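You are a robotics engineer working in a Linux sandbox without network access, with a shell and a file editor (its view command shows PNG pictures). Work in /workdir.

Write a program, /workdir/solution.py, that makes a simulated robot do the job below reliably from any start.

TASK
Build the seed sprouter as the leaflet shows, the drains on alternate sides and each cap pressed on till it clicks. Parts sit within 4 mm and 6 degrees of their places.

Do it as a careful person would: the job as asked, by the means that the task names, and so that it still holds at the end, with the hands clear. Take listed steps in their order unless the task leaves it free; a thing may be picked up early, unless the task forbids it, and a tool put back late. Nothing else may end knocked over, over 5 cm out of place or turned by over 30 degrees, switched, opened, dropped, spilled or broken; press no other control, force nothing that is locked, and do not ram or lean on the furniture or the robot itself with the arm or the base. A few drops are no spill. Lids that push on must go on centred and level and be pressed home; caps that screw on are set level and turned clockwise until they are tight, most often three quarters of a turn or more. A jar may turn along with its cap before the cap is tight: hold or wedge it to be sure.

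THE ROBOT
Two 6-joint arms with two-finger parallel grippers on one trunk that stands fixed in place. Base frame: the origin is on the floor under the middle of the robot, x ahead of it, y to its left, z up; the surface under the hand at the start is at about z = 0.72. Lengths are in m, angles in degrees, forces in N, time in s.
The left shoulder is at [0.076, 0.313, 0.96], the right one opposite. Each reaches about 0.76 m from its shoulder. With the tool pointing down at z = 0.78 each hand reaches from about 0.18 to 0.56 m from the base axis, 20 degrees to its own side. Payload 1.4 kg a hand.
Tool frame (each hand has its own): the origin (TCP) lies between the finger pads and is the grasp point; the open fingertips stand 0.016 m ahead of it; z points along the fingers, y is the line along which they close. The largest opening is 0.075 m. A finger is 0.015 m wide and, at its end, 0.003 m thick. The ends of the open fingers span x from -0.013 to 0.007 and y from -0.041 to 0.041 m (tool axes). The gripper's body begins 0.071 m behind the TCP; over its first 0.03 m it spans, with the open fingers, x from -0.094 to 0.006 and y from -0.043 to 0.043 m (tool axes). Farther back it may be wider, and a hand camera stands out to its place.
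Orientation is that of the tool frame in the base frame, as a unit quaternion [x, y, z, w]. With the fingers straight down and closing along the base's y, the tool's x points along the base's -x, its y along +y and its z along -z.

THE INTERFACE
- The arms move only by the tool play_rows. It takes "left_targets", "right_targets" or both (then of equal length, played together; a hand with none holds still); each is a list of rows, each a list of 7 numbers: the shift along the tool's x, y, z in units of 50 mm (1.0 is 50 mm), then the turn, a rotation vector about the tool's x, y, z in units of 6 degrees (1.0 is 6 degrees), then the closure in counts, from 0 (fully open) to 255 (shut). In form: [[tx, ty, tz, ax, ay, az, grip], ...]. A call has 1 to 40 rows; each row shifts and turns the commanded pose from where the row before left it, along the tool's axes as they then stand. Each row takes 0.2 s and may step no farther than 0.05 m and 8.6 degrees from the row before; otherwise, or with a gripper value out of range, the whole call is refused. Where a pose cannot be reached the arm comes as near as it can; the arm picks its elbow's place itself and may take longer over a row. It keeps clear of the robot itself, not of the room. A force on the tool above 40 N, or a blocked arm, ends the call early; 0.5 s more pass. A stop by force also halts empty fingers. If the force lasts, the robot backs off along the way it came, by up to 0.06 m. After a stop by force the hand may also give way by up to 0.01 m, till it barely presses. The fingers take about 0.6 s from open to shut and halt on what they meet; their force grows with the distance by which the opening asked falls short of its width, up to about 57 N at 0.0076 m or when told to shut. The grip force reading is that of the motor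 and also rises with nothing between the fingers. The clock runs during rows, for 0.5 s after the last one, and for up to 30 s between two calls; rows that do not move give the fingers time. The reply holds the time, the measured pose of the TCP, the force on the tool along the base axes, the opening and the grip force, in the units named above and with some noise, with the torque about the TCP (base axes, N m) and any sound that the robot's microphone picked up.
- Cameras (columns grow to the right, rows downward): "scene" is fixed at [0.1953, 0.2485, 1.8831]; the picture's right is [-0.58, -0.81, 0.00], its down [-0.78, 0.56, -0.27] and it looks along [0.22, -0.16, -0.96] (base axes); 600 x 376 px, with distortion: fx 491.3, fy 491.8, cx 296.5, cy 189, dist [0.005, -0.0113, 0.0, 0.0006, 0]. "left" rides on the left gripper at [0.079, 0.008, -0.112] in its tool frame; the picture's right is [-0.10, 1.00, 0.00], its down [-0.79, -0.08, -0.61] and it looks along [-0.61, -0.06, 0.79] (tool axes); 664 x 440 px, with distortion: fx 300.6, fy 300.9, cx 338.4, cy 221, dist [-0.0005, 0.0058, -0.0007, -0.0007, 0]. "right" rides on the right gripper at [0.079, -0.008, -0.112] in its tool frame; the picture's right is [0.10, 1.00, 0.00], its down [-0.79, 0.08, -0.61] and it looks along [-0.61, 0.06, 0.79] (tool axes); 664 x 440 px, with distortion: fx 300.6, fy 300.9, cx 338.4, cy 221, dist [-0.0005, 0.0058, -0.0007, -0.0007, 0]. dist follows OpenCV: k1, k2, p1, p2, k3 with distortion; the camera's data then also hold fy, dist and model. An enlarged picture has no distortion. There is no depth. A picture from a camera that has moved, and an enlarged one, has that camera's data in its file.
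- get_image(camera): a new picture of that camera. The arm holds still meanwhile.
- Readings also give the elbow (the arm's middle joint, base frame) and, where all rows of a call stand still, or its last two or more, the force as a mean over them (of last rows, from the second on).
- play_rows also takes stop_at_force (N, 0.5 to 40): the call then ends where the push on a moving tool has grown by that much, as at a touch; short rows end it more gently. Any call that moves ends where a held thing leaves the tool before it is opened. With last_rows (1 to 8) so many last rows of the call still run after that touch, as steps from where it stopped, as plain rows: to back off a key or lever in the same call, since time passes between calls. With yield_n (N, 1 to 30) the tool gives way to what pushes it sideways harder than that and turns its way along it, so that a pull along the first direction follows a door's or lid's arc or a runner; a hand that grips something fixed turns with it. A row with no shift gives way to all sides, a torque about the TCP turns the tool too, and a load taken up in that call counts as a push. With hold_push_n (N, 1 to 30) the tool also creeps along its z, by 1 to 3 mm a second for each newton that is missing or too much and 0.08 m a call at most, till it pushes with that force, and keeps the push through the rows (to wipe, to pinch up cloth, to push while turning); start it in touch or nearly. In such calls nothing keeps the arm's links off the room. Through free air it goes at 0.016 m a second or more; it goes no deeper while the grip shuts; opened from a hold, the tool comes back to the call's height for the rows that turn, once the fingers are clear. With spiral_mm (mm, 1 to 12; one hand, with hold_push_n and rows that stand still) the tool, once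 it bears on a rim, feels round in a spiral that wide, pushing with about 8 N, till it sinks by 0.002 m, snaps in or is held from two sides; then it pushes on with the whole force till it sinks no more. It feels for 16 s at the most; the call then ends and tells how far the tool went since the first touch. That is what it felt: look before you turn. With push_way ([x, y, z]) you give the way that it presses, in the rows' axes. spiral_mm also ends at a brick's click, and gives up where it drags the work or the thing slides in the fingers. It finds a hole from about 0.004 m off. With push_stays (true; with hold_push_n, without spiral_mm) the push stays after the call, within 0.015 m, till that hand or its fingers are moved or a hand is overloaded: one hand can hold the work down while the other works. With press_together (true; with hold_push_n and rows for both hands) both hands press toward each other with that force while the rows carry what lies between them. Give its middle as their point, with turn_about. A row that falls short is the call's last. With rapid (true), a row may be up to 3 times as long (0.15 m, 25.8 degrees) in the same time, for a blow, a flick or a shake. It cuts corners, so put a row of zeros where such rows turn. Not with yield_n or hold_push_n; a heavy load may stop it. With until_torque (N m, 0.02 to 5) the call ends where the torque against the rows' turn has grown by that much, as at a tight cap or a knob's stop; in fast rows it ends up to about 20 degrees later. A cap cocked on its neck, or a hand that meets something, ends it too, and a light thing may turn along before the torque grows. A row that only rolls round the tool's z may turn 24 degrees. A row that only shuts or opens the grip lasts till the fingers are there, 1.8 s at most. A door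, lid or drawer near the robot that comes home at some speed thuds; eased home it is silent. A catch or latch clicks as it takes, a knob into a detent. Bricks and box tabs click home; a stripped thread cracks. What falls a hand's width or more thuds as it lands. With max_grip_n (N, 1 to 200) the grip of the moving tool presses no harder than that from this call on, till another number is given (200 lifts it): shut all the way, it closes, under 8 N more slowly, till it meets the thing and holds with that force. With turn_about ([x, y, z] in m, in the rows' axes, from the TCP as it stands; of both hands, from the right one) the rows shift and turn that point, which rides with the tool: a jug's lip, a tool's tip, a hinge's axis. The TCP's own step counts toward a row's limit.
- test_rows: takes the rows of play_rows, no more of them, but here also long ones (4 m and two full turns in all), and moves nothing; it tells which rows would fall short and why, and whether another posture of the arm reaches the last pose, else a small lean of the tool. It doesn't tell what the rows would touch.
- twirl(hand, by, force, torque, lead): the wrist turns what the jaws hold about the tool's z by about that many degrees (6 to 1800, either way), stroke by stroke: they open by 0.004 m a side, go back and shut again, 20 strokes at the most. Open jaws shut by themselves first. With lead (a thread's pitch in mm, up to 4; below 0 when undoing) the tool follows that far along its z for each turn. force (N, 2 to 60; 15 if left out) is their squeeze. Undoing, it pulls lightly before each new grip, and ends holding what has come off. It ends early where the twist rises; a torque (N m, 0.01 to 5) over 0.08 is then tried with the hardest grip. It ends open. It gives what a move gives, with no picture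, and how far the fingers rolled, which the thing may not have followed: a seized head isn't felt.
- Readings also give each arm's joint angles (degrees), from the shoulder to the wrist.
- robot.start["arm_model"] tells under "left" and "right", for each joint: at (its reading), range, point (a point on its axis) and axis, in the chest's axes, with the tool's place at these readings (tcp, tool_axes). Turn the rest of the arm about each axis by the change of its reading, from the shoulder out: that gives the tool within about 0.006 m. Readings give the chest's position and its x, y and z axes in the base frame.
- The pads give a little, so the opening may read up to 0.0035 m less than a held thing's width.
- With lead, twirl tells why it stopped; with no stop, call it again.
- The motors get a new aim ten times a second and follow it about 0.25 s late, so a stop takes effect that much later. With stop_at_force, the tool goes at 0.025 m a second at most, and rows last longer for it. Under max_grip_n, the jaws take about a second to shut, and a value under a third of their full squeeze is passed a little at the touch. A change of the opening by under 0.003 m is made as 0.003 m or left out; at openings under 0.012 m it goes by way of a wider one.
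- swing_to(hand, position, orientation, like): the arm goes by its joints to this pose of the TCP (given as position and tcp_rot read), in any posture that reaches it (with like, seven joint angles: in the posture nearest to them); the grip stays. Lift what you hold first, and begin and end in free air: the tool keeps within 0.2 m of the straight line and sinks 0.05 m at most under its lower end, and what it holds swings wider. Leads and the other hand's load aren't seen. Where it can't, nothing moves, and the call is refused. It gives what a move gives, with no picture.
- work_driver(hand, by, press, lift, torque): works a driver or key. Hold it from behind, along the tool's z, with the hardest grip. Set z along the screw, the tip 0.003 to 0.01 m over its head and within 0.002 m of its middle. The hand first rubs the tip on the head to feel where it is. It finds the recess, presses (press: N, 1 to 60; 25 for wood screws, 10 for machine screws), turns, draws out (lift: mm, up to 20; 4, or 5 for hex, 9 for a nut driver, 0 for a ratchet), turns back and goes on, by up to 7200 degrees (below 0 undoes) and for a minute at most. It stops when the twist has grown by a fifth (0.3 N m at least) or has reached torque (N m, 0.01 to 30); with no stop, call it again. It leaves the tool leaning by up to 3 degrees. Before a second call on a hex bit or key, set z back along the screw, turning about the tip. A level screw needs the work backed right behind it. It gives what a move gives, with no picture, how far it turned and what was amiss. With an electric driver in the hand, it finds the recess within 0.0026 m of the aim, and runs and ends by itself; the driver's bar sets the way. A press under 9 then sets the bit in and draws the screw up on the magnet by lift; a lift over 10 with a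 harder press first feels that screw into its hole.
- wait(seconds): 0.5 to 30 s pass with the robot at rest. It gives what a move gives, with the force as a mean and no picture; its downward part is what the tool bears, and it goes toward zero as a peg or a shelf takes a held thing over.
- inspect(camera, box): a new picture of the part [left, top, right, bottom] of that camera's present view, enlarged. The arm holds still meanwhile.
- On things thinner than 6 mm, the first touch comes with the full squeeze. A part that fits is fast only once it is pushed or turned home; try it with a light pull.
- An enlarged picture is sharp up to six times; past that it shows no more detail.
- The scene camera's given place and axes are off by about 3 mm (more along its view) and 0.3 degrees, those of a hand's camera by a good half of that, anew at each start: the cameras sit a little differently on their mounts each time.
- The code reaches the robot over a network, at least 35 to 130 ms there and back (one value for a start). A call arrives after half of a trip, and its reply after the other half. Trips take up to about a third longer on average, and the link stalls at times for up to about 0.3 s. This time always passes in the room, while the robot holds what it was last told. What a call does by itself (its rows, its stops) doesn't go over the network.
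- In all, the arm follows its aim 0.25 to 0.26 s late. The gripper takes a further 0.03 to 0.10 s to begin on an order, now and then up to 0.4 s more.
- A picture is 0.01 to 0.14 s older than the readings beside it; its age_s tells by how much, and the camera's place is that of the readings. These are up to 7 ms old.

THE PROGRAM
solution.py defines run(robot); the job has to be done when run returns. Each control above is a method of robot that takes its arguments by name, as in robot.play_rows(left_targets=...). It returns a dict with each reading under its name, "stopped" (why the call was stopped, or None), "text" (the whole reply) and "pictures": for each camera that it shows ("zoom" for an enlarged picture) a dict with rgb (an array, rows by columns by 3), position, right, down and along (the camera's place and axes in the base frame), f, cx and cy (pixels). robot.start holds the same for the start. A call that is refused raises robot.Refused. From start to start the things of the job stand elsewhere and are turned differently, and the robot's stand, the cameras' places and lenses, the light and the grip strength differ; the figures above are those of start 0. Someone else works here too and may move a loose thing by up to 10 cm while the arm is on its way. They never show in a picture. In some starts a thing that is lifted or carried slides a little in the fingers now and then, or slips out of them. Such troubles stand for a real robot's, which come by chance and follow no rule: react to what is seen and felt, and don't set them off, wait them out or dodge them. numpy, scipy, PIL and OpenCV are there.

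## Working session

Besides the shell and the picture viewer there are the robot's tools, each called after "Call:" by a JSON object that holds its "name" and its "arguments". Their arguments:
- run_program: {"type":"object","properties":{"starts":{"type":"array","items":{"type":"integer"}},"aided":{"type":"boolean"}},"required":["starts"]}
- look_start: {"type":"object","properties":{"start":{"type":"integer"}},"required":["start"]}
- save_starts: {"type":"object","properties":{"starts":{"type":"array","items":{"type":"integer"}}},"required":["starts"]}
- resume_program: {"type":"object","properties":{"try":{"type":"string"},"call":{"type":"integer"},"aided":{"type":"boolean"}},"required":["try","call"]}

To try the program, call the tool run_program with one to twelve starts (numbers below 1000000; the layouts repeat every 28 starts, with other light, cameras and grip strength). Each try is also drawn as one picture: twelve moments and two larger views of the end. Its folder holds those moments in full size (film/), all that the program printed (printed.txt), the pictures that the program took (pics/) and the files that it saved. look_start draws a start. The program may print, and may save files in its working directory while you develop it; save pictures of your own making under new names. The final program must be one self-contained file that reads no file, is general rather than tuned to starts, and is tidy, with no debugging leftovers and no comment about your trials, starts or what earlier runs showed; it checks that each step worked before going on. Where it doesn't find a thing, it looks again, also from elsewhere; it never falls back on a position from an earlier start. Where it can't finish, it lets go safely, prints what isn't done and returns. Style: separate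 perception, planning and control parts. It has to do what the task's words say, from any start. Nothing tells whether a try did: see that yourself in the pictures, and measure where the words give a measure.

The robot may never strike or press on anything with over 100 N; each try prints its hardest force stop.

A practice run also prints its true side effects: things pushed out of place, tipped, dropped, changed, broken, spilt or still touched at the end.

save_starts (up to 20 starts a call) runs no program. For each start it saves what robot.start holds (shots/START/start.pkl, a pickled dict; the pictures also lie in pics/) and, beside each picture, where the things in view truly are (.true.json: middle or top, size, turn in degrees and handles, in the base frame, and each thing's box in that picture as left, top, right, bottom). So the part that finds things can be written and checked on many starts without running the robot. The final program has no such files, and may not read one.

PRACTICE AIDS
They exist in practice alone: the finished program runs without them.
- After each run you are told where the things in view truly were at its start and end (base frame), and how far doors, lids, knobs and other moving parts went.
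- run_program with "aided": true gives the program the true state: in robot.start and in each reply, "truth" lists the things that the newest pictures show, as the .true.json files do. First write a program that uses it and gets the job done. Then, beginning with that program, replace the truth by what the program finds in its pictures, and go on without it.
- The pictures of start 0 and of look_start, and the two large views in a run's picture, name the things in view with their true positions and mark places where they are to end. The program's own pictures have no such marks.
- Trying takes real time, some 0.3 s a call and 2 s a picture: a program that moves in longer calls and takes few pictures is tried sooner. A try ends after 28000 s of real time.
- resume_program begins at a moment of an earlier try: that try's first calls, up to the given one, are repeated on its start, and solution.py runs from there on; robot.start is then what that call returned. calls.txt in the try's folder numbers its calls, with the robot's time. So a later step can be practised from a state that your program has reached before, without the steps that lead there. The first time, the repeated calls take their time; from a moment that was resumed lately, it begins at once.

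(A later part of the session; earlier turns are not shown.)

```bash
cd /workdir; cat dev/p4_world.py
```

```text
class Part:
    """One part. Its frame is in the base frame, or in the tool frame while a hand holds it."""

    def __init__(self, shape, frame, states):
        self.shape, self.frame, self.states = shape, frame, states
        self.hand = None
        self.built = False


class World:
    """A Kalman filter over the parts' poses and over how far the hands and cameras are from their readings.

    A hand's error is made of offsets of its joints, a fixed offset in its own frame, and a sway
    that fades and is drawn anew as the arm moves. Its camera sits a little off its given mount.
    """

    JOINTS = np.diag((np.array([0.4, 0.7, 0.8, 0.8, 0.8, 1.5]) * DEG) ** 2)
    OFFSET = spread(4 * MM, 3 * DEG)
    SWAY = spread(2 * MM, 0.7 * DEG)
    SWAY_FADES = 45 * DEG
    MOUNT = np.eye(3) * (1.5 * MM) ** 2
    PINCHED = spread((MM, 0.3 * MM, MM), (0.5 * DEG, DEG, 0.5 * DEG))
    FIT_FLAW = spread(0.25 * MM, 0.15 * DEG)
    FIT_TRUST = 0.3

    def __init__(self, start):
        self.doubt = np.zeros((0, 0))
        self.states = {hand: self._grow(block_diag(self.JOINTS, self.OFFSET, self.SWAY)) for hand in HANDS}
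        self.states["scene"] = self._grow(spread(4 * MM, 0.3 * DEG))
        self.mount_states = {hand: self._grow(self.MOUNT) for hand in HANDS}
        self.error = np.zeros(len(self.doubt))
        self.parts, self.read, self.opening, self.force = [], {}, {}, {}
        self.note(start)
        self.lens = {camera: Picture(data, camera) for camera, data in start["pictures"].items()}
        self.given_mount = {hand: inverse(self.read[hand]) @ self.lens[hand].read_pose for hand in HANDS}

    def _grow(self, doubt):
        self.doubt = block_diag(self.doubt, doubt) if len(self.doubt) else doubt
        return np.arange(len(self.doubt) - len(doubt), len(self.doubt))

    def _remap(self, states, rows, noise):
        """Replaces these states by linear combinations of all states, plus noise."""
        change = np.eye(len(self.doubt))
        change[states] = rows
        self.doubt = change @ self.doubt @ change.T
        self.doubt[np.ix_(states, states)] += noise

    def _rows(self, states, block):
        rows = np.zeros((6, len(self.doubt)))
        rows[:, states] = block
        return rows

    def note(self, reply):
        """Takes in the readings of a reply."""
        for hand in HANDS:
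            read = pose(Rotation.from_quat(reply[hand + "_tcp_rot"]).as_matrix(), reply[hand + "_position"])
            moved = length(self.joints(hand) - ARMS[hand].solve(read)) if hand in self.read else 0.0
            if moved > 0.3 * DEG:
                kept, sway = math.exp(-moved / self.SWAY_FADES), self.states[hand][12:]
                self.error[sway] *= kept
                self._remap(sway, self._rows(sway, kept * np.eye(6)), (1 - kept ** 2) * self.SWAY)
            self.read[hand], self.opening[hand] = read, reply[hand + "_opening"]
            self.force[hand] = np.array(reply[hand + "_force"])

    def joints(self, hand):
        return ARMS[hand].solve(self.read[hand])

    def _error_basis(self, hand, read):
        turn = read[:3, :3]
        return np.hstack([ARMS[hand].jacobian(ARMS[hand].solve(read)), block_diag(turn, turn), np.eye(6)])

    def tool(self, hand, read=None):
        """Where the tool truly is, now or at another reading."""
        read = self.read[hand] if read is None else read
        return nudged(read, self._error_basis(hand, read) @ self.error[self.states[hand]])

    def reading_for(self, hand, tool):
        """The reading at which the tool is truly at this pose."""
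        read = self.read[hand]
        for _ in range(2):
            read = tool @ inverse(self.tool(hand, read)) @ read
        return read

    def mount(self, hand):
        return shifted(self.given_mount[hand], self.error[self.mount_states[hand]])

    def camera_pose(self, camera):
        if camera in HANDS:
            return self.tool(camera) @ self.mount(camera)
        return nudged(self.lens[camera].read_pose, self.error[self.states[camera]])

    def frame(self, part):
        return self.tool(part.hand) @ part.frame if part.hand else part.frame

    def bodies(self, without=()):
        return [(part.shape, self.frame(part)) for part in self.parts if part not in without]

    def loose(self, shape=None):
        return [part for part in self.parts if not part.built and not part.hand and shape in (None, part.shape)]

    def held(self, hand):
        return next((part for part in self.parts if part.hand == hand), None)

    def mask(self, picture, tools=None):
        """Marks what the arms hide in the picture, where they are or with their tools at the given poses."""
        for hand in HANDS:
            tool = (tools or {}).get(hand, self.tool(hand))
            picture.hide([apply(tool, hull) for hull in gripper_hulls(self.opening[hand])],
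                         (1.5 if hand == picture.camera else 2) * MM)
            if hand != picture.camera:
                picture.hide(ARMS[hand].hulls(ARMS[hand].solve(self.reading_for(hand, tool))), 10 * MM)
        return picture

    def view(self, camera):
        """What the camera should show now."""
        return self.mask(self.lens[camera].moved(self.camera_pose(camera)))

    def adopt(self, camera, data):
        """Makes a picture of a camera's reply."""
        picture = Picture(data, camera)
        if camera in HANDS:
            self.read[camera] = picture.read_pose @ inverse(self.given_mount[camera])
        picture.pose = self.camera_pose(camera)
        return self.mask(picture)

    def _tool_rows(self, hand, point):
        """How the states move a point that rides on a hand."""
        return self._rows(self.states[hand], lever(self.tool(hand)[:3, 3], point) @ self._error_basis(hand, self.read[hand]))

    def _camera_rows(self, camera, point):
        """How the states move a point that rides on a camera."""
        if camera not in HANDS:
            return self._rows(self.states[camera], lever(self.camera_pose(camera)[:3, 3], point))
        rows = self._tool_rows(camera, point)
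        rows[:3, self.mount_states[camera]] = self.tool(camera)[:3, :3]
        return rows

    def _part_rows(self, part):
        if not part.hand:
            return self._rows(part.states, np.eye(6))
        turn = self.tool(part.hand)[:3, :3]
        return self._rows(part.states, block_diag(turn, turn)) + self._tool_rows(part.hand, self.frame(part)[:3, 3])

    def _seen_rows(self, camera, part):
        return self._part_rows(part) - self._camera_rows(camera, self.frame(part)[:3, 3])

    def camera_doubt(self, camera, point):
        rows = self._camera_rows(camera, point)
        return rows @ self.doubt @ rows.T

    def seen_doubt(self, camera, part, slack=None):
        """The covariance of the part's pose as this camera sees it, were it loosened by the slack."""
        rows = self._seen_rows(camera, part)
        doubt = rows @ self.doubt @ rows.T + self.FIT_FLAW
        return doubt if slack is None else doubt + rows[:, part.states] @ slack @ rows[:, part.states].T

    def absorb(self, picture, part, fit):
        """Corrects all states by a fit of this part in this picture."""
        rows, information = self._seen_rows(picture.camera, part), self.FIT_TRUST * fit.information
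        pull = self.FIT_TRUST * fit.pull + information @ step_between(self.frame(part), fit.guess)
        gain = self.doubt @ rows.T @ np.linalg.inv(np.eye(6) + information @ self.seen_doubt(picture.camera, part))
        change = gain @ pull
        self.doubt -= gain @ information @ rows @ self.doubt
        self.doubt = (self.doubt + self.doubt.T) / 2
        self.error += change[:len(self.error)]
        for other in self.parts:
            other.frame = nudged(other.frame, change[other.states])
        picture.pose = self.camera_pose(picture.camera)

    def add(self, shape, frame, doubt):
        self.parts.append(Part(shape, frame, self._grow(doubt)))
        return self.parts[-1]

    def loosen(self, part, doubt):
        """The part may have moved by this much."""
        self.doubt[np.ix_(part.states, part.states)] += doubt

    def reset(self, part, frame, doubt):
        """Forgets what was known of the part's pose."""
        part.frame = frame
        self._remap(part.states, 0.0, doubt)

    def hand_over(self, part, hand):
        """From now on the part rides on this hand, or with None stands in the room, where it is now."""
        frame, rows = self.frame(part), self._part_rows(part)
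        if hand:
            back = self.tool(hand)[:3, :3].T
            rows = block_diag(back, back) @ (rows - self._tool_rows(hand, frame[:3, 3]))
            frame = inverse(self.tool(hand)) @ frame
        part.hand, part.frame = hand, frame
        self._remap(part.states, rows, 0.0)

    def pinch(self, part, hand, grasp):
        """The hand has shut on the part near this grasp, and so has centred it and laid it flat to the pads."""
        self.hand_over(part, hand)
        ideal = inverse(grasp)
        spin = np.outer(ideal[:3, 2], ideal[:3, 2]) * (part.shape is LID)
        to_part = lever(PADS, ideal[:3, 3])
        kept = to_part @ block_diag(np.diag([1.0, 0.0, 1.0]), np.diag([0.0, 1.0, 0.0]) + spin) @ np.linalg.inv(to_part)
        part.frame = nudged(ideal, kept @ step_between(ideal, part.frame))
        noise = self.PINCHED + block_diag(np.zeros((3, 3)), spin * (2 * DEG) ** 2)
        self._remap(part.states, self._rows(part.states, kept), to_part @ noise @ to_part.T)


def slide(part, scale=1.0):
    """How far a held part may have slid between the pads."""
    to_part = lever(PADS, part.frame[:3, 3])
    return to_part @ spread((3 * MM, 0.3 * MM, 3 * MM), (0.4 * DEG, 5 * DEG, 0.4 * DEG)) @ to_part.T * scale ** 2


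def on_table(shape, shift, turn):
    """The doubt about a part that stands level, if it may be shifted and turned by this much."""
    return spread((shift, shift, 0.15 * MM), (0.1 * DEG, 0.1 * DEG, turn if shape.period else 0.1 * DEG))


def nudge(part):
    """How far a standing part may have been pushed."""
    return on_table(part.shape, 3 * MM, 2 * DEG)


def shown_share(picture, shape, frame, others=()):
    """The share of the part's main edges, of those facing the camera, that the picture should show."""
    eye = apply(inverse(frame), picture.eye)
    points, _, kinds = shape.edges(eye)
    facing = (kinds[~shape.hides(points, eye)] == MAIN).sum()
    return (visible_edges(picture, shape, frame, others)[2] == MAIN).sum() / max(facing, 1)


class Eyes:
    """Takes pictures, finds parts in them and keeps the world up to date."""

    FEWEST = 16

    def __init__(self, robot, world):
        self.robot, self.world = robot, world

    def picture(self, camera):
        return self.world.adopt(camera, self.robot.get_image(camera=camera)["pictures"][camera])

    def close_up(self, camera, points, margin):
        """An enlarged picture round these points, as far as they are in view."""
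        view = self.world.view(camera)
        size = np.array([view.width, view.height], float)
        pixels = view.project(points)
        pad = margin * view.focal[0] / length(points.mean(0) - view.eye)
        low, high = np.clip(pixels.min(0) - pad, 0, size), np.clip(pixels.max(0) + pad, 0, size)
        half = size / 2 * np.clip(((high - low) / size).max(), 1 / 6, 1)
        if half[0] > 0.45 * size[0]:
            return self.picture(camera)
        middle = np.clip((low + high) / 2, half, size - half)
        box = [int(round(value)) for value in np.r_[middle - half, middle + half]]
        return self.world.adopt(camera, self.robot.inspect(camera=camera, box=box)["pictures"]["zoom"])

    def fit(self, picture, part, slack=None, least=0.5):
        """Fits a known part. Tells whether it was there, or None if too little of it should show.

        Slack is how far the part may have been displaced; it counts only if the picture speaks for it.
        """
        world = self.world
        frame, others = world.frame(part), world.bodies(without=[part])
        fit = fit_edges(picture, part.shape, frame, 2 * world.seen_doubt(picture.camera, part), others)
        if slack is not None and fit.seen >= self.FEWEST and fit.main < 0.88:
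            wider = fit_edges(picture, part.shape, frame, 2 * world.seen_doubt(picture.camera, part, slack), others)
            if wider.seen >= self.FEWEST and wider.main > max(fit.main + 0.1, least + 0.08):
                world.loosen(part, slack)
                fit = wider
        if fit.seen < self.FEWEST:
            return None
        if fit.main < least:
            return False
        world.absorb(picture, part, fit)
        return True

    def look(self, camera, part, slack=None, least=0.5):
        """Measures the part in an enlarged picture. Tells what fit tells."""
        world = self.world
        points, _, kinds = visible_edges(world.view(camera), part.shape, world.frame(part), world.bodies(without=[part]))
        if (kinds == MAIN).sum() < self.FEWEST:
            return None
        sway = np.sqrt(np.diag(world.seen_doubt(camera, part, slack))[:3]).max()
        return self.fit(self.close_up(camera, points, 5 * MM + 2.5 * sway), part, slack, least)

    def in_view(self, camera, part):
        """Whether the camera should see enough of a standing part to tell if it is there."""
        return self._well_shown(self.world.view(camera), part.shape, part.frame, [part], 0.4)

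    def scan(self, camera, wanted):
        """Looks over all that the camera shows for the wanted shapes, and adds those it finds."""
        world, picture = self.world, self.picture(camera)
        known, wanted, masks = list(world.parts), list(wanted), colour_masks(picture)
        self._confirm_all(picture, rectangle_sightings(picture, masks, set(wanted)), wanted)
        known = [part for part in known if part.shape not in CAPS and self._well_shown(picture, part.shape, world.frame(part), [part])]
        for part in sorted(known, key=lambda part: length(world.frame(part)[:3, 3] - picture.eye))[:2]:
            self.look(camera, part)
        picture.pose = world.camera_pose(camera)
        self._confirm_all(picture, cap_sightings(picture, masks, set(wanted)), wanted)

    def _confirm_all(self, picture, sightings, wanted):
        for sighting in sightings:
            if sighting[0] in wanted and self._confirm(picture, *sighting):
                wanted.remove(sighting[0])

    def _well_shown(self, picture, shape, frame, without=(), share=0.62):
        way = frame[:3, 3] - picture.eye
        return -way[2] > 0.42 * length(way) and shown_share(picture, shape, frame, self.world.bodies(without)) > share

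    def _confirm(self, picture, shape, pixel, height, yaw):
        """Checks a sighting, first in its own picture and then in an enlarged one, and adds the part."""
        world = self.world
        picture.pose = world.camera_pose(picture.camera)
        place = picture.on_level(pixel, TABLE + height)[0]
        guess = upright(place[0], place[1], TABLE, yaw)
        unsure = world.camera_doubt(picture.camera, place)
        if self._taken(shape, guess, math.sqrt(unsure[0, 0] + unsure[1, 1])) or not self._well_shown(picture, shape, guess):
            return False
        ray = (place - picture.eye) / (place - picture.eye)[2]
        doubt = 2 * block_diag(np.outer(ray, ray) * unsure[2, 2], unsure[3:5, 3:5], 0.0)
        doubt += spread((4 * MM, 4 * MM, 0.5 * MM), (0.2 * DEG, 0.2 * DEG, 3 * DEG))
        if shape not in CAPS:
            rough = fit_edges(picture, shape, guess, doubt, world.bodies())
            if rough.main < 0.45:
                return False
            guess, doubt = rough.frame, np.linalg.inv(0.03 * rough.information + np.linalg.inv(doubt))
        close = self.close_up(picture.camera, apply(guess, shape.corners), 10 * MM)
        fit = fit_edges(close, shape, guess, doubt, world.bodies())
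        if shape in TRAYS:
            fits = sorted((fit_edges(close, shape, fit.frame @ pose(rot_z(turn * 90 * DEG)), spread(MM, 0.5 * DEG), world.bodies())
                           for turn in range(4)), key=lambda fit: -fit.rings)
            if fits[0].rings < 1.4 * fits[1].rings:
                return False
            fit = fits[0]
        if fit.seen < 30 or fit.main < 0.66 or shape not in CAPS and fit.minor < 0.45:
            return False
        world.absorb(close, world.add(shape, levelled(fit.frame, TABLE), on_table(shape, 60 * MM, 20 * DEG)), fit)
        return True

    def _taken(self, shape, frame, doubt):
        """Whether a known part stands at that place."""
        for other, other_frame in self.world.bodies():
            apart = length((frame - other_frame)[:2, 3])
            if apart < 0.4 * (shape.size[0] + other.size[0]) + (2 * doubt if other is shape else 0):
                return True
        return False
```

```bash
cd /workdir; cat dev/p5_plan.py
```

```text
# ======================================================================================
# Planning
# ======================================================================================

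PICK_HEIGHTS = np.array([0, 30, 70]) * MM
FAR = 80 * MM
DEAREST = 14.0


def pads_at(point, heading, lean):
    """The tool pose that has the middle of the pads at this point (mm and degrees)."""
    return tool_pose(np.array(point) * MM, heading * DEG, lean * DEG) @ pose(None, -PADS)


class Grasps:
    """The ways to hold a shape. Tools holds poses in the part's frame, by grasp and by turn of symmetry."""

    def __init__(self, shape, width, ways):
        self.width = width * MM
        self.approach, self.release = self.width + 15 * MM, max(self.width + 8 * MM, 14 * MM)
        self.turns = np.array([pose(rot_z(turn)) for turn in np.arange(0, 359 * DEG, shape.period or 15 * DEG)])
        self.tools = self.turns[None] @ np.array([tool for tool, _ in ways])[:, None]
        self.costs = np.array([cost for _, cost in ways])


@functools.lru_cache(maxsize=None)
def grasps_of(shape):
    leans = (0, 10, 20, 30, 38, 45, 49, 52, 55)
    if shape in TRAYS:
        stances = ((0, 30), (10, 30), (20, 30), (30, 30), (36, 31), (40, 33), (43, 35), (47, 35))
        return Grasps(shape, 3, [(pose(rot_z(side * DEG)) @ pads_at((offset, 63.5, height), heading, lean),
                                  (lean / 40) ** 2 + (offset / 45) ** 2)
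                                 for side in (0, 90, 180, 270) for heading in (0, 180)
                                 for offset in (-45, -38, -22, 0, 22, 38, 45) for lean, height in stances])
    if shape is DIVIDER:
        return Grasps(shape, 3, [(pads_at((0, offset, 17), 90, lean), (lean / 35) ** 2 + (offset / 25) ** 2)
                                 for offset in (-22, -11, 0, 11, 22) for lean in leans])
    if shape is LID:
        return Grasps(shape, 32, [(pads_at((0, 0, 24.5), heading, lean), (lean / 45) ** 2)
                                  for heading in range(0, 90, 10) for lean in leans + (58,)])
    height = 15 if shape is SIPHON_CAP else 13
    return Grasps(shape, shape.size[0] / MM, [(pads_at((0, 0, height), 0, lean), (lean / 30) ** 2) for lean in leans])


class Seat:
    """Where a part is to go: a pose on a base part, or on the table when there is no base.

    Gates are the heights over the seat just before the part meets an edge that it has to pass, from
    the top down. At the entry's height it is free.
    """

    def __init__(self, base, offset, gates, entry):
        self.base, self.offset, self.gates, self.entry = base, offset, gates, entry
        self.heights = np.array([0.0, gates[-1], entry, max(entry, 45 * MM)])

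    @property
    def frame(self):
        return self.base.frame @ self.offset if self.base else self.offset

    def turned(self, turn):
        return Seat(self.base, self.offset @ turn, self.gates, self.entry)


def table_seat(frame):
    return Seat(None, frame, [6 * MM], PICK_HEIGHTS[-1])


def seat_on(base, shape, side):
    """The seat of a shape on this base. For a tray, side is the bearing of its drain in degrees."""
    if shape is DIVIDER:
        return Seat(base, upright(0, 0, FLOOR * MM), [35 * MM, 25.5 * MM], 60 * MM)
    if shape is SIPHON_CAP:
        return Seat(base, upright(DRAIN * MM, 0, FLOOR * MM), [16 * MM], 55 * MM)
    if shape is VENT_CAP:
        return Seat(base, upright(0, 0, 30 * MM), [13.5 * MM], 38 * MM)
    turn = 0 if side is None else 90 * round(wrap(side * DEG - yaw_of(base.frame)) / (90 * DEG))
    return Seat(base, upright(0, 0, base.shape.size[2] - FOOT * MM, turn * DEG), [11 * MM], 35 * MM)


class Source:
    """Where a part can be had: a loose part itself, or a divider in a slot of the holder, which then stays behind."""

    def __init__(self, part, slot=None):
        self.part, self.shape, self.offset, self.rest = part, part.shape, pose(), None
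        if slot is not None:
            self.shape, self.offset = DIVIDER, upright(slot * MM, 0, 8 * MM)
            self.rest = holder_shape(tuple(other for other in part.shape.slots if other != slot))

    @property
    def frame(self):
        return self.part.frame @ self.offset


class Carry:
    """One hand takes a part with a grasp (the tool in the part's frame) and brings it to a seat."""

    def __init__(self, cost, hand, grasp, seat):
        self.cost, self.hand, self.grasp, self.seat = cost, hand, grasp, seat


def gaps(points, bodies, table=True):
    """Each point's distance from the nearest body or the table, up to FAR."""
    flat = points.reshape(-1, 3)
    result, low, high = np.minimum(flat[:, 2] - TABLE + FAR * (not table), FAR), flat.min(0), flat.max(0)
    for shape, frame in bodies:
        corners = apply(frame, shape.corners)
        if np.all(corners.max(0) > low - FAR) and np.all(corners.min(0) < high + FAR):
            local = apply(inverse(frame), flat)
            near = (np.abs(local - shape.middle) < shape.size / 2 + FAR).all(1)
            if near.any():
                result[near] = np.minimum(result[near], shape.distance(local[near]))
    return result.reshape(points.shape[:-1])


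class Planner:
    """Chooses grasps, lookouts and routes. It keeps the arms over the ground that the parts stood on."""

    def __init__(self, world):
        self.world = world
        self.ground = np.array([(x, y) for x in (-0.2, 0.3) for y in (-0.45, 0.45)])
        self.fence = None

    def mark_ground(self):
        """Adds the parts' present places to the ground that is known to be free of tall things."""
        self.ground = np.vstack([self.ground] + [apply(part.frame, part.shape.corners)[:, :2] for part in self.world.loose()])
        self.fence = ConvexHull(self.ground).equations

    def overhang(self, points):
        """How far beyond the known ground the points are."""
        if self.fence is None:
            return np.zeros(points.shape[:-1])
        return (points[..., :2] @ self.fence[:, :2].T + self.fence[:, 2]).max(-1)

    def _error(self, hand):
        return inverse(self.world.read[hand]) @ self.world.tool(hand)

    def joints(self, hand, tools):
        return ARMS[hand].solve(tools @ inverse(self._error(hand)))

    def cloud(self, hand, joints, opening, load=None, stride=1):
        """For each posture the points that cover arm, gripper and load, and the room each needs."""
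        points, room = (values[::stride] for values in gripper_cloud(round(opening, 3)))
        if load:
            outline = apply(load.frame, load.shape.points[load.shape.kinds != RING][::3])
            points, room = np.vstack([points, outline]), np.r_[room, np.zeros(len(outline))]
        balls = ARMS[hand].balls(joints)
        points = apply(ARMS[hand].chain(joints)[0] @ self._error(hand), points)
        return np.concatenate([points, balls], 1), np.r_[room, np.full(balls.shape[1], LINK_RADIUS)]

    def arm_gaps(self, hand, joints):
        """A function that gives the distance of points from this arm in any of these postures."""
        points, room = self.cloud(hand, joints, self.world.opening[hand], self.world.held(hand), stride=3)
        trees = [(cKDTree(points[:, chosen].reshape(-1, 3)), radius)
                 for chosen, radius in ((room < LINK_RADIUS, 8 * MM), (room >= LINK_RADIUS, LINK_RADIUS))]
        return lambda places: np.min([tree.query(places, distance_upper_bound=0.16)[0] - radius for tree, radius in trees], 0)

    def clearance(self, hand):
        """How far the arm and its load are from the table and the parts."""
        world, load = self.world, self.world.held(hand)
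        points, room = self.cloud(hand, world.joints(hand)[None], world.opening[hand], load, stride=3)
        return (gaps(points, world.bodies(without=[load])) - room).min()

    def strain(self, hand, tools, heights=(0.0,)):
        """The cost of the postures for each tool pose raised by these heights; infinite out of reach."""
        joints = self.joints(hand, np.stack([shifted(tools, height * UP) for height in heights]))
        slack = ARMS[hand].slack(joints).min(0) / DEG
        cost = 2 * np.maximum(1 - slack / 22, 0) ** 2 + (joints[0, ..., 5] / 2.2) ** 2 + (joints[0, ..., 4] / 1.2) ** 2
        return np.where(slack > 2.5, cost, np.inf)

    def risk(self, hand, tool, heights, opening, bodies, least=-MM):
        """The cost of how near the hand comes to things on its way straight down to this pose."""
        points, room = self.cloud(hand, self.joints(hand, np.stack([shifted(tool, height * UP) for height in heights])), opening)
        gap = (gaps(points, bodies + [(STAND, pose())]) - room).min()
        beyond = max((self.overhang(points) + room).max() - 10 * MM, 0)
        return np.inf if gap < least or beyond > 70 * MM else 4 * math.exp(-gap / (3 * MM)) + (beyond / (30 * MM)) ** 2

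    def _safest(self, hand, tools, strains, heights, opening, bodies, bound):
        """Of these tool poses the one of least strain and risk, as cost and index."""
        best = (np.inf, None)
        for index in np.argsort(strains):
            if strains[index] >= min(bound, best[0]):
                break
            best = min(best, (strains[index] + self.risk(hand, tools[index], heights, opening, bodies), index), key=lambda pair: pair[0])
        return best

    def carry(self, shape, start, seat, bodies, bound=np.inf):
        """The best single carry from start to the seat, or None. Bodies are the other parts."""
        grasps, best = grasps_of(shape), None
        picks, places = start @ grasps.tools, seat.frame @ grasps.tools
        for hand in HANDS:
            taking, leaving = self.strain(hand, picks, PICK_HEIGHTS), self.strain(hand, places, seat.heights)
            least = grasps.costs + taking.min(1) + leaving.min(1)
            for way in np.argsort(least):
                if least[way] >= bound:
                    break
                cost, pick = self._safest(hand, picks[way], taking[way], PICK_HEIGHTS, grasps.approach,
                                          bodies + [(shape, start)], bound - least[way] + taking[way].min())
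                if pick is None or cost == np.inf:
                    continue
                cost += grasps.costs[way]
                more, place = self._safest(hand, places[way], leaving[way], seat.heights, grasps.release,
                                           bodies + [(shape, seat.frame)], bound - cost)
                if cost + more < bound:
                    bound = cost + more
                    best = Carry(bound, hand, grasps.tools[way, pick], seat.turned(grasps.turns[place] @ grasps.turns[pick].T))
        return best

    def placing(self, part, seats):
        """Of these seats, turned in any way that suits the held part, the one that its hand reaches best; or None."""
        grasps, bodies = grasps_of(part.shape), self.world.bodies(without=[part])
        seats = [seat.turned(turn) for seat in seats for turn in grasps.turns]
        tools = [seat.frame @ inverse(part.frame) for seat in seats]
        strains = [self.strain(part.hand, tool, seat.heights) for seat, tool in zip(seats, tools)]
        best, bound = None, np.inf
        for index in np.argsort(strains):
            if strains[index] >= bound:
                break
            cost = strains[index] + self.risk(part.hand, tools[index], seats[index].heights, grasps.release, bodies, -2 * MM)
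            if cost < bound:
                best, bound = seats[index], cost
        return best

    def rests(self, shape, near, bodies):
        """Seats on free places of the table."""
        return [table_seat(upright(spot[0], spot[1], TABLE, yaw)) for spot in self.free_spots(shape, near, bodies)
                for yaw in np.arange(0, shape.period or DEG, 45 * DEG)]

    def free_spots(self, shape, near, bodies):
        """A few places on the table, well within reach, with room for the part whichever way it is turned."""
        grid = np.array([(x, y, TABLE + 15 * MM) for x in np.arange(0.28, 0.64, 0.02) for y in np.arange(-0.4, 0.56, 0.02)])
        radius = length(shape.size[:2]) / 2
        room = np.min([other.distance(apply(inverse(frame), grid)) - (45 * MM if other in (DISH, *CAPS) else 30 * MM)
                       for other, frame in bodies], 0)
        grid = grid[(room > radius - 15 * MM * (shape not in CAPS)) & (self.overhang(grid) < -radius)]
        reach = np.min([np.linalg.norm(grid[:, :2] - arm.base[:2], axis=1) for arm in ARMS.values()], 0)
        spots = []
        for spot in grid[np.argsort(np.abs(reach - 0.38) + 0.2 * np.linalg.norm(grid - near, axis=1))]:
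            if len(spots) < 4 and all(length(spot - other) > 0.09 for other in spots):
                spots.append(spot)
        return spots

    def relay(self, shape, start, seat, bodies, bound=np.inf):
        """The first carry of the best way that sets the part down on the table once, or None."""
        best, detour = None, 2.5
        for rest in self.rests(shape, start[:3, 3], bodies):
            second = self.carry(shape, rest.frame, seat, bodies, bound - detour)
            first = second and self.carry(shape, start, rest, bodies, bound - detour - second.cost)
            if first:
                first.cost = bound = first.cost + second.cost + detour
                best = first
        return best

    def sources(self, shape):
        """Where a part of this shape can be had. One that was left badly seated on the stack comes first."""
        found = [Source(part) for part in self.world.loose(shape)]
        if shape is DIVIDER and not found:
            found = [Source(part, slot) for part in self.world.loose() if part.shape.colour == "wood" for slot in part.shape.slots]
        return [source for source in found if source.frame[2, 3] > TABLE + 25 * MM] or found

    def fetch(self, shape, seat):
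        """The best source for the seat, and the carry that takes the part there or to a halfway rest; or twice None."""
        best, bound = (None, None), DEAREST
        for plan in (self.carry,) if shape is DIVIDER else (self.carry, self.relay):
            for source in self.sources(shape):
                bodies = self.world.bodies(without=[source.part]) + [(source.rest, source.part.frame)] * bool(source.rest)
                carry = plan(shape, source.frame, seat, bodies, bound)
                if carry:
                    best, bound = (source, carry), carry.cost
        return best

    def within_reach(self, shape, frame, bodies):
        """Whether a hand could take a part that stands there, among these bodies."""
        grasps = grasps_of(shape)
        picks = (frame @ grasps.tools).reshape(-1, 4, 4)
        bodies = bodies + [(shape, frame)]
        for hand in HANDS:
            strains = self.strain(hand, picks, PICK_HEIGHTS)
            if any(self.risk(hand, picks[index], PICK_HEIGHTS, grasps.approach, bodies) < 3
                   for index in np.argsort(strains)[:np.isfinite(strains).sum()]):
                return True
        return False

    def rescue(self, part, later):
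        """The best carry of the part to a place on the table where the later bodies won't bar it, or None."""
        bodies, best = self.world.bodies(without=[part]), None
        for rest in self.rests(part.shape, part.frame[:3, 3], bodies):
            if self.within_reach(part.shape, rest.frame, later):
                best = self.carry(part.shape, part.frame, rest, bodies, best.cost if best else DEAREST) or best
        return best

    def drag(self, part, later):
        """The best way to draw the lid within reach with a fingertip, as a carry; or None."""
        bodies, best, bound = self.world.bodies(without=[part]), None, DEAREST
        outline = apply(part.frame, part.shape.points)
        for hand, aside, distance in itertools.product(HANDS, (0, -25, 25, -50, 50), (50 * MM, 80 * MM)):
            bearing = math.atan2(*(part.frame[:3, 3] - ARMS[hand].base)[1::-1])
            way = -rot_z(bearing + aside * DEG)[:, 0]
            end = shifted(part.frame, distance * way)
            room = gaps(outline + np.linspace(0.2, 1.1, 10)[:, None, None] * distance * way + 2 * MM * UP, bodies, table=False).min()
            for lean in (20, 30, 38, 45, 50, 55):
                tool = tool_pose(part.frame[:3, 3] + 48 * MM * way + FLOOR * MM * UP, bearing, lean * DEG) @ pose(None, -FINGERTIP)
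                cost = self.strain(hand, tool, PICK_HEIGHTS) + (lean / 45) ** 2 + (aside / 40) ** 2 + 4 * math.exp(-room / (10 * MM))
                if room > 4 * MM and cost < bound and self.within_reach(part.shape, end, later):
                    cost += max(self.risk(hand, shifted(tool, share * distance * way), PICK_HEIGHTS, 0.0, bodies) for share in (0, 1))
                    if cost < bound:
                        best, bound = Carry(cost, hand, inverse(part.frame) @ tool, table_seat(end)), cost
        return best

    def lookout(self, hand, part, seat):
        """A pose from which this hand's camera watches the other hand bring the part to its seat, or None."""
        world, worker = self.world, part.hand
        frames = np.stack([shifted(seat.frame, height * UP) for height in seat.heights])
        tools = frames @ inverse(part.frame)
        apart = self.arm_gaps(worker, np.vstack([self.joints(worker, tools), world.joints(worker)]))
        target = frames[1, :3, 3] + part.shape.middle / 2
        bearing = math.atan2(*(target - ARMS[hand].base)[1::-1])
        along = (tools[1] @ world.mount(worker))[:3, 3] - target
        along = math.atan2(along[1], along[0])
        poses, costs = [], []
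        for side, slope, distance, turn, above in itertools.product(range(-75, 76, 15), (32, 42, 52, 62), (0.23, 0.28, 0.33, 0.39),
                                                                    (-26, 0, 26), (10, 22)):
            heading = bearing + side * DEG
            tool = tool_pose(target, heading + turn * DEG, (52 - slope + above) * DEG)
            sight = rot_z(heading) @ rot_y(slope * DEG)[:, 0]
            poses.append(shifted(tool, -distance * sight - tool[:3, :3] @ world.mount(hand)[:3, 3]))
            costs.append(8 * (distance - 0.23) + ((slope - 46) / 22) ** 2 + math.cos(heading - along) ** 2 * (part.shape not in TRAYS))
        poses = np.array(poses)
        costs = np.array(costs) + self.strain(hand, poses)
        bodies, best, bound = world.bodies(without=[part]), None, np.inf
        for index in np.argsort(costs):
            if costs[index] >= bound:
                break
            points, room = self.cloud(hand, self.joints(hand, poses[index][None]), 0.0, stride=4)
            if (apart(points) - room).min() < 35 * MM or (self.overhang(points) + room).max() > 30 * MM \
                    or (gaps(points, bodies + [(STAND, pose())]) - room).min() < 35 * MM:
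                continue
            view = world.mask(world.lens[hand].moved(poses[index] @ world.mount(hand)), {hand: poses[index], worker: tools[1]})
            cost = costs[index] + 4 * (1 - shown_share(view, part.shape, frames[1], bodies))
            cost += 3 * (1 - shown_share(view, seat.base.shape, seat.base.frame))
            if cost < bound:
                best, bound = poses[index], cost
        return best

    def route(self, hand, reading):
        """Readings that lead the hand, with what it holds, through free air to this one; or None."""
        world, arm, other = self.world, ARMS[hand], other_hand(hand)
        load, start, goal = world.held(hand), world.joints(hand), arm.solve(reading)
        bodies = world.bodies(without=[load, world.held(other)]) + [(STAND, pose())]
        apart = self.arm_gaps(other, world.joints(other)[None])

        def leg(first, last):
            return np.linspace(first, last, 2 + int(np.abs(last - first).max() / (3 * DEG)))

        def measure(joints):
            points, room = self.cloud(hand, joints, world.opening[hand], load, stride=4)
            gap = np.minimum(gaps(points, bodies), apart(points) - 5 * MM) - room
            return gap.min(), (self.overhang(points) + room).max()

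        def lack(first, last):
            gap, beyond = measure(leg(first, last))
            return max(least - gap, 0.3 * (beyond - most), 0.0)

        def detours(joints):
            vias = [joints] + [np.clip(joints + np.array([0, back, fold, -back - fold, 0, 0]) * DEG, arm.LOW + 3 * DEG, arm.HIGH - 3 * DEG)
                               for back in (-7, -15, -26, -40, -58) for fold in (-15, 0, 15, 35)]
            return [(via, lack(joints, via)) for via in vias]

        if measure(goal[None])[0] < 0:
            return None
        ends = measure(np.stack([start, goal]))
        least, most = min(25 * MM, ends[0] - 2 * MM), max(ends[1], 0) + 12 * MM
        best, bound = None, 1.0 + (least - min(6 * MM, least)) / (5 * MM) * 3
        ways = [(length(a - start) + length(b - a) + length(goal - b) - length(goal - start), max(lack_a, lack_b), a, b)
                for (a, lack_a), (b, lack_b) in itertools.product(detours(start), detours(goal))] if lack(start, goal) else [(0, 0, start, goal)]
        bound += 2
        for extra, lacking, a, b in sorted(ways, key=lambda way: way[0] + 600 * way[1]):
            if extra + 600 * lacking >= bound:
                break
            cost = extra + 600 * max(lacking, lack(a, b))
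            if cost < bound:
                best, bound = np.vstack([leg(start, a), leg(a, b), leg(b, goal)]), cost
        return None if best is None else arm.chain(best)[0]
```

```bash
cd /workdir; cat dev/p6_motion.py; cat dev/trace.py; cat build.sh tr.sh
```

```text
# ======================================================================================
# Control
# ======================================================================================


class Mishap(Exception):
    """Something went wrong that another attempt may mend."""


def size_of(miss, radius=0.07):
    """How far a step moves a thing of this radius, with its height counting half."""
    return max(length(miss[:2]), abs(miss[2]) / 2, radius * length(miss[3:]))


class Motion:
    """Moves one arm at a time. In free air a hand is taken to be at its aim; in touch the aim is kept."""

    ROW_SHIFT, ROW_TURN, ROWS = 46 * MM, 8.2 * DEG, 40
    HOP = 8 * MM

    def __init__(self, robot, world, planner):
        self.robot, self.world, self.planner = robot, world, planner
        self.closure = {hand: 0 for hand in HANDS}
        self.aims = {}
        self.clicked = False

    def play(self, hand, steps):
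        """Plays steps (shift and turn in the tool's axes), and listens."""
        rows = [[float(v) for v in np.r_[step[:3] / (50 * MM), step[3:] / (6 * DEG)]] + [self.closure[hand]] for step in steps]
        try:
            reply = self.robot.play_rows(**{hand + "_targets": rows})
        except self.robot.Refused as refusal:
            raise Mishap(f"a move of the {hand} arm was refused: {refusal}") from refusal
        self.world.note(reply)
        heard = [line for line in reply["text"].splitlines() if line.startswith("heard")]
        self.clicked |= any(word in line for line in heard for word in ("snap", "click"))
        if reply["stopped"]:
            self.aims.pop(hand, None)
            raise Mishap(f"the {hand} arm was stopped: {reply['stopped']}")

    def aim(self, hand):
        return self.aims.get(hand, self.world.read[hand])

    def lag(self, hand):
        """How far the tool stays over its aim, because something bears it."""
        return (self.world.read[hand] - self.aim(hand))[2, 3]

    def walk(self, hand, aims, in_touch=False):
        """Leads the aim through these poses, a row for each."""
        frames = [self.aim(hand)] + list(aims)
        steps = [step_between(pose(), inverse(a) @ b) for a, b in zip(frames, frames[1:])]
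        self.aims.pop(hand, None)
        for first in range(0, len(steps), self.ROWS):
            self.play(hand, steps[first:first + self.ROWS])
        if in_touch:
            self.aims[hand] = frames[-1]

    def eased(self, frames, pace):
        """Poses, one for a row, that pass along these frames, easing in and out."""
        steps = [step_between(a, b) for a, b in zip(frames, frames[1:])]
        effort = np.r_[0, np.cumsum([max(length(s[:3]) / self.ROW_SHIFT, length(s[3:]) / self.ROW_TURN, 1e-6) for s in steps])]
        shares = np.linspace(0, 1, 3 + int(1.5 * effort[-1] / pace))[1:]
        marks = np.interp(effort[-1] * (shares - np.sin(2 * math.pi * shares) / (4 * math.pi)), effort, np.arange(len(frames)))
        indices = np.minimum(marks.astype(int), len(steps) - 1)
        return [nudged(frames[index], (mark - index) * steps[index]) for index, mark in zip(indices, marks)]

    def settle(self, hand, tool, within, tries=2):
        """Brings the tool to this pose, always from above, so that the joints' friction acts the same way."""
        goal = self.world.reading_for(hand, tool)
        for _ in range(tries):
            read = self.world.read[hand]
            if size_of(step_between(read, goal)) < within:
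                break
            over = shifted(goal, self.HOP * UP)
            pause = [over] if over[2, 3] > read[2, 3] else []
            self.walk(hand, self.eased([self.aim(hand), over], 0.35) + pause + self.eased([over, goal], 0.2))

    def lift(self, hand, height):
        read = self.world.read[hand]
        self.walk(hand, self.eased([self.aim(hand), read, shifted(read, height * UP)], 0.35))

    def sink(self, hand, depth):
        """Aims the tool straight down by a small depth."""
        self.walk(hand, [shifted(self.aim(hand), -share * depth * UP) for share in (0.5, 1.0)], in_touch=True)

    def push(self, hand, readings, force):
        """Passes along these readings with a push straight down, by aiming each soft joint as far beyond as it gives."""
        aims = [ARMS[hand].straining(reading, -force * UP) for reading in readings]
        self.walk(hand, self.eased([self.aim(hand), *aims], 0.3), in_touch=True)

    def travel(self, hand, tool):
        """Brings the tool through free air to this pose."""
        read, goal = self.world.read[hand], self.world.reading_for(hand, tool)
        if size_of(step_between(read, goal), 0.15) > 8 * MM:
            route = self.planner.route(hand, goal)
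            if route is None:
                raise Mishap(f"no free way for the {hand} arm")
            self.walk(hand, self.eased([self.aim(hand), *route], 1.0))

    def grip(self, hand, opening):
        closure = int(round(255 * (1 - opening / WIDEST)))
        if closure != self.closure[hand]:
            self.closure[hand] = closure
            self.play(hand, np.zeros((2, 6)))


# ---- dev tracing ----
import pickle, time, traceback, os
_T=open('trace.txt','w'); _S={'n':0,'t':0.0,'truth':{},'job':None}
def log(*a): print('%4d %6.1f'%(_S['n'],_S['t']),*a,file=_T,flush=True)
def fmt(step): return '[%s|%s]'%(' '.join('%.1f'%x for x in step[:3]/MM),' '.join('%.1f'%x for x in step[3:]/DEG))
def where(F): return '(%.0f,%.0f,%.1f y%.1f t%.1f)'%(F[0,3]/MM,F[1,3]/MM,(F[2,3]-TABLE)/MM,yaw_of(F)/DEG,tilt_of(F)/DEG)
class _Spy:
    def __init__(s,r): s._r=r; s.start=r.start; s.Refused=r.Refused
    def __getattr__(s,name):
        f=getattr(s._r,name)
        def g(**k):
            r=f(**k); _S['n']+=1; _S['t']=r.get('time_s',_S['t'])
            if 'truth' in r: _S['truth']=r['truth']
            if name=='play_rows':
                _S.setdefault('plays',[]).append((_S['n'],k,{a:b for a,b in r.items() if a not in ('pictures','text','truth')}))
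                h='left' if 'left_targets' in k else 'right'; rows=np.array(k[h+'_targets']); o={a:b for a,b in k.items() if not a.endswith('_targets')}
                log('   play',h[0],len(rows),'d=%.1f'%(np.linalg.norm(rows[:,:3].sum(0))*50),'g%d'%rows[-1,6],'(%.1f %.1f %.1f)'%tuple((np.array(r[h+'_position'])-TABLE*UP)/MM),'F',r[h+'_force'],'o=%.1f'%(r[h+'_opening']/MM),o or '',r['stopped'] or '')
                extra=[l for l in r['text'].split('\n') if not l.startswith(('left_','right_','chest','time_s')) and 'joints allow' not in l]
                if any(extra): log('   TEXT',' / '.join(extra)[:600])
            return r
        return g
_fit0=fit_edges
def fit_edges(picture,shape,guess,doubt,others=()):
    f=_fit0(picture,shape,guess,doubt,others)
    log('     fit',picture.camera[0],'x%.1f'%(picture.focal[0]/(491 if picture.camera=='scene' else 300)),shape.name,'n%d m%.2f %.2f r%.2f'%(f.seen,f.main,f.minor,f.rings),fmt(step_between(guess,f.frame)),'sd',fmt(np.sqrt(np.diag(doubt))))
    _S.setdefault('fits',[]).append((_S['n'],picture.camera,picture.pose.copy(),np.packbits(picture.hidden),shape.name,getattr(shape,'slots',None),guess.copy(),doubt.copy(),f.frame.copy(),[(o.name,getattr(o,'slots',None),F.copy()) for o,F in others],bool(picture.lens.any())))
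    return f
def _wrap(cls,name,before=None,after=None):
    if not hasattr(cls,name): return
    f=getattr(cls,name)
    def g(self,*a,**k):
        if before: log(before(self,*a,**k))
        r=f(self,*a,**k)
        if after: log(after(self,r,*a,**k))
        return r
    setattr(cls,name,g)
def _rel(j,part,seat): return fmt(j.miss(part,seat))
_wrap(World,'add',after=lambda w,r,*a,**k:'ADD %s %s'%(r.shape.name,where(r.frame)))
_wrap(Handler,'take',before=lambda j,s,c:'TAKE %s %s %s lean %.0f cost %.1f %s'%(s.shape.name,where(s.frame),c.hand,math.acos(-c.grasp[2,2])/DEG,c.cost,'' if c.seat.base else 'RELAY'),
      after=lambda j,r,s,c:' held off plan %s'%fmt(step_between(inverse(c.grasp),r.frame)))
_wrap(Handler,'drag',before=lambda j,p,c:'DRAG %s %s %s lean %.0f cost %.1f to %s'%(p.shape.name,where(p.frame),c.hand,math.acos(-c.grasp[2,2])/DEG,c.cost,where(c.seat.frame)))
_wrap(Handler,'install',before=lambda j,p,s:'INSTALL %s on %s'%(p.shape.name,where(s.base.frame)),after=lambda j,r,p,s:'DONE %s rel %s at %s'%(p.shape.name,_rel(j,p,s),where(p.frame)))
_wrap(Handler,'bring',before=lambda j,p,s,h,*a,**k:'  bring to %.1f from %s'%(h/MM,_rel(j,p,s)))
_wrap(Handler,'lower',before=lambda j,p,s:'  LOWER from %s in hand %s'%(_rel(j,p,s),where(p.frame)),after=lambda j,r,p,s:'  lowered %s lag %.1f'%(_rel(j,p,s),j.motion.lag(p.hand)/MM))
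_wrap(Handler,'press',after=lambda j,r,h:'  PRESSED clicked %s'%(j.motion.clicked))
_wrap(Handler,'let_go',before=lambda j,p,s,*a,**k:'  let go at %s'%_rel(j,p,s))
_wrap(Motion,'push',after=lambda m,r,h,R,f:'  pushed %.1f F %s drift %s'%(f,m.world.force[h],fmt(step_between(R[-1],m.world.read[h]))))
_wrap(World,'loosen',before=lambda w,p,d:'     loosen %s %.1f'%(p.shape.name,math.sqrt(np.diag(d)[:3].max())/MM))
_wrap(Scout,'survey',after=lambda j,r:'SURVEY missing %s errors %s\n'%([s.name for s in j.missing],[fmt(step_between(j.world.read[h],j.world.tool(h))) for h in HANDS])+'\n'.join('      %s %s'%(p.shape.name,where(p.frame)) for p in j.world.parts))
_wrap(Planner,'lookout',after=lambda P,r,h,p,s:'  lookout none' if r is None else '  lookout %s'%np.round(((r@P.world.mount(h))[:3,3]-s.frame[:3,3])/MM))
_mi=Mishap.__init__
def _mish(self,*a): _mi(self,*a); log('MISHAP',*a)
Mishap.__init__=_mish
_run0=run
def run(robot):
    t0=time.process_time()
    try: _run0(_Spy(robot))
    except BaseException: log(traceback.format_exc()); raise
    finally:
        import zlib
        open('plays.bin','wb').write(zlib.compress(pickle.dumps((_S.get('plays',[]),{a:b for a,b in robot.start.items() if a not in ('pictures','text','truth')}))))
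        open('fits.bin','wb').write(zlib.compress(pickle.dumps(_S.get('fits',[])))); log('END cpu %.0f'%(time.process_time()-t0))
#!/bin/bash
# build.sh [final|extra.py]
cd /workdir/dev
python3 - "$@" <<'P'
import glob,sys
s='\n\n\n'.join(open(f).read().strip('\n') for f in sorted(glob.glob('p[0-9]*_*.py')))+'\n'
if sys.argv[1:]!=['final']:
    for f in sys.argv[1:]: s+='\n\n'+open(f).read()
    s+=open('trace.py').read()
open('/workdir/solution.py','w').write(s); compile(s,'solution.py','exec'); print(len(s.split('\n')),'lines')
P
#!/bin/bash
# tr.sh run [from to]: trace; without a range only the headlines
f=$(ls -d /workdir/runs/$1*|head -1)/trace.txt
if [ -z "$2" ]; then grep -E "TAKE|DRAG|DONE|MISHAP|PRESSED|lowered|END|jaws|Error|TEXT|lookout none|SURVEY|Trace" $f | cut -c1-170
else awk -v a=$2 -v b=$3 '$1>=a && $1<=b' $f | sed 's/  */ /g' | cut -c1-190; fi
```

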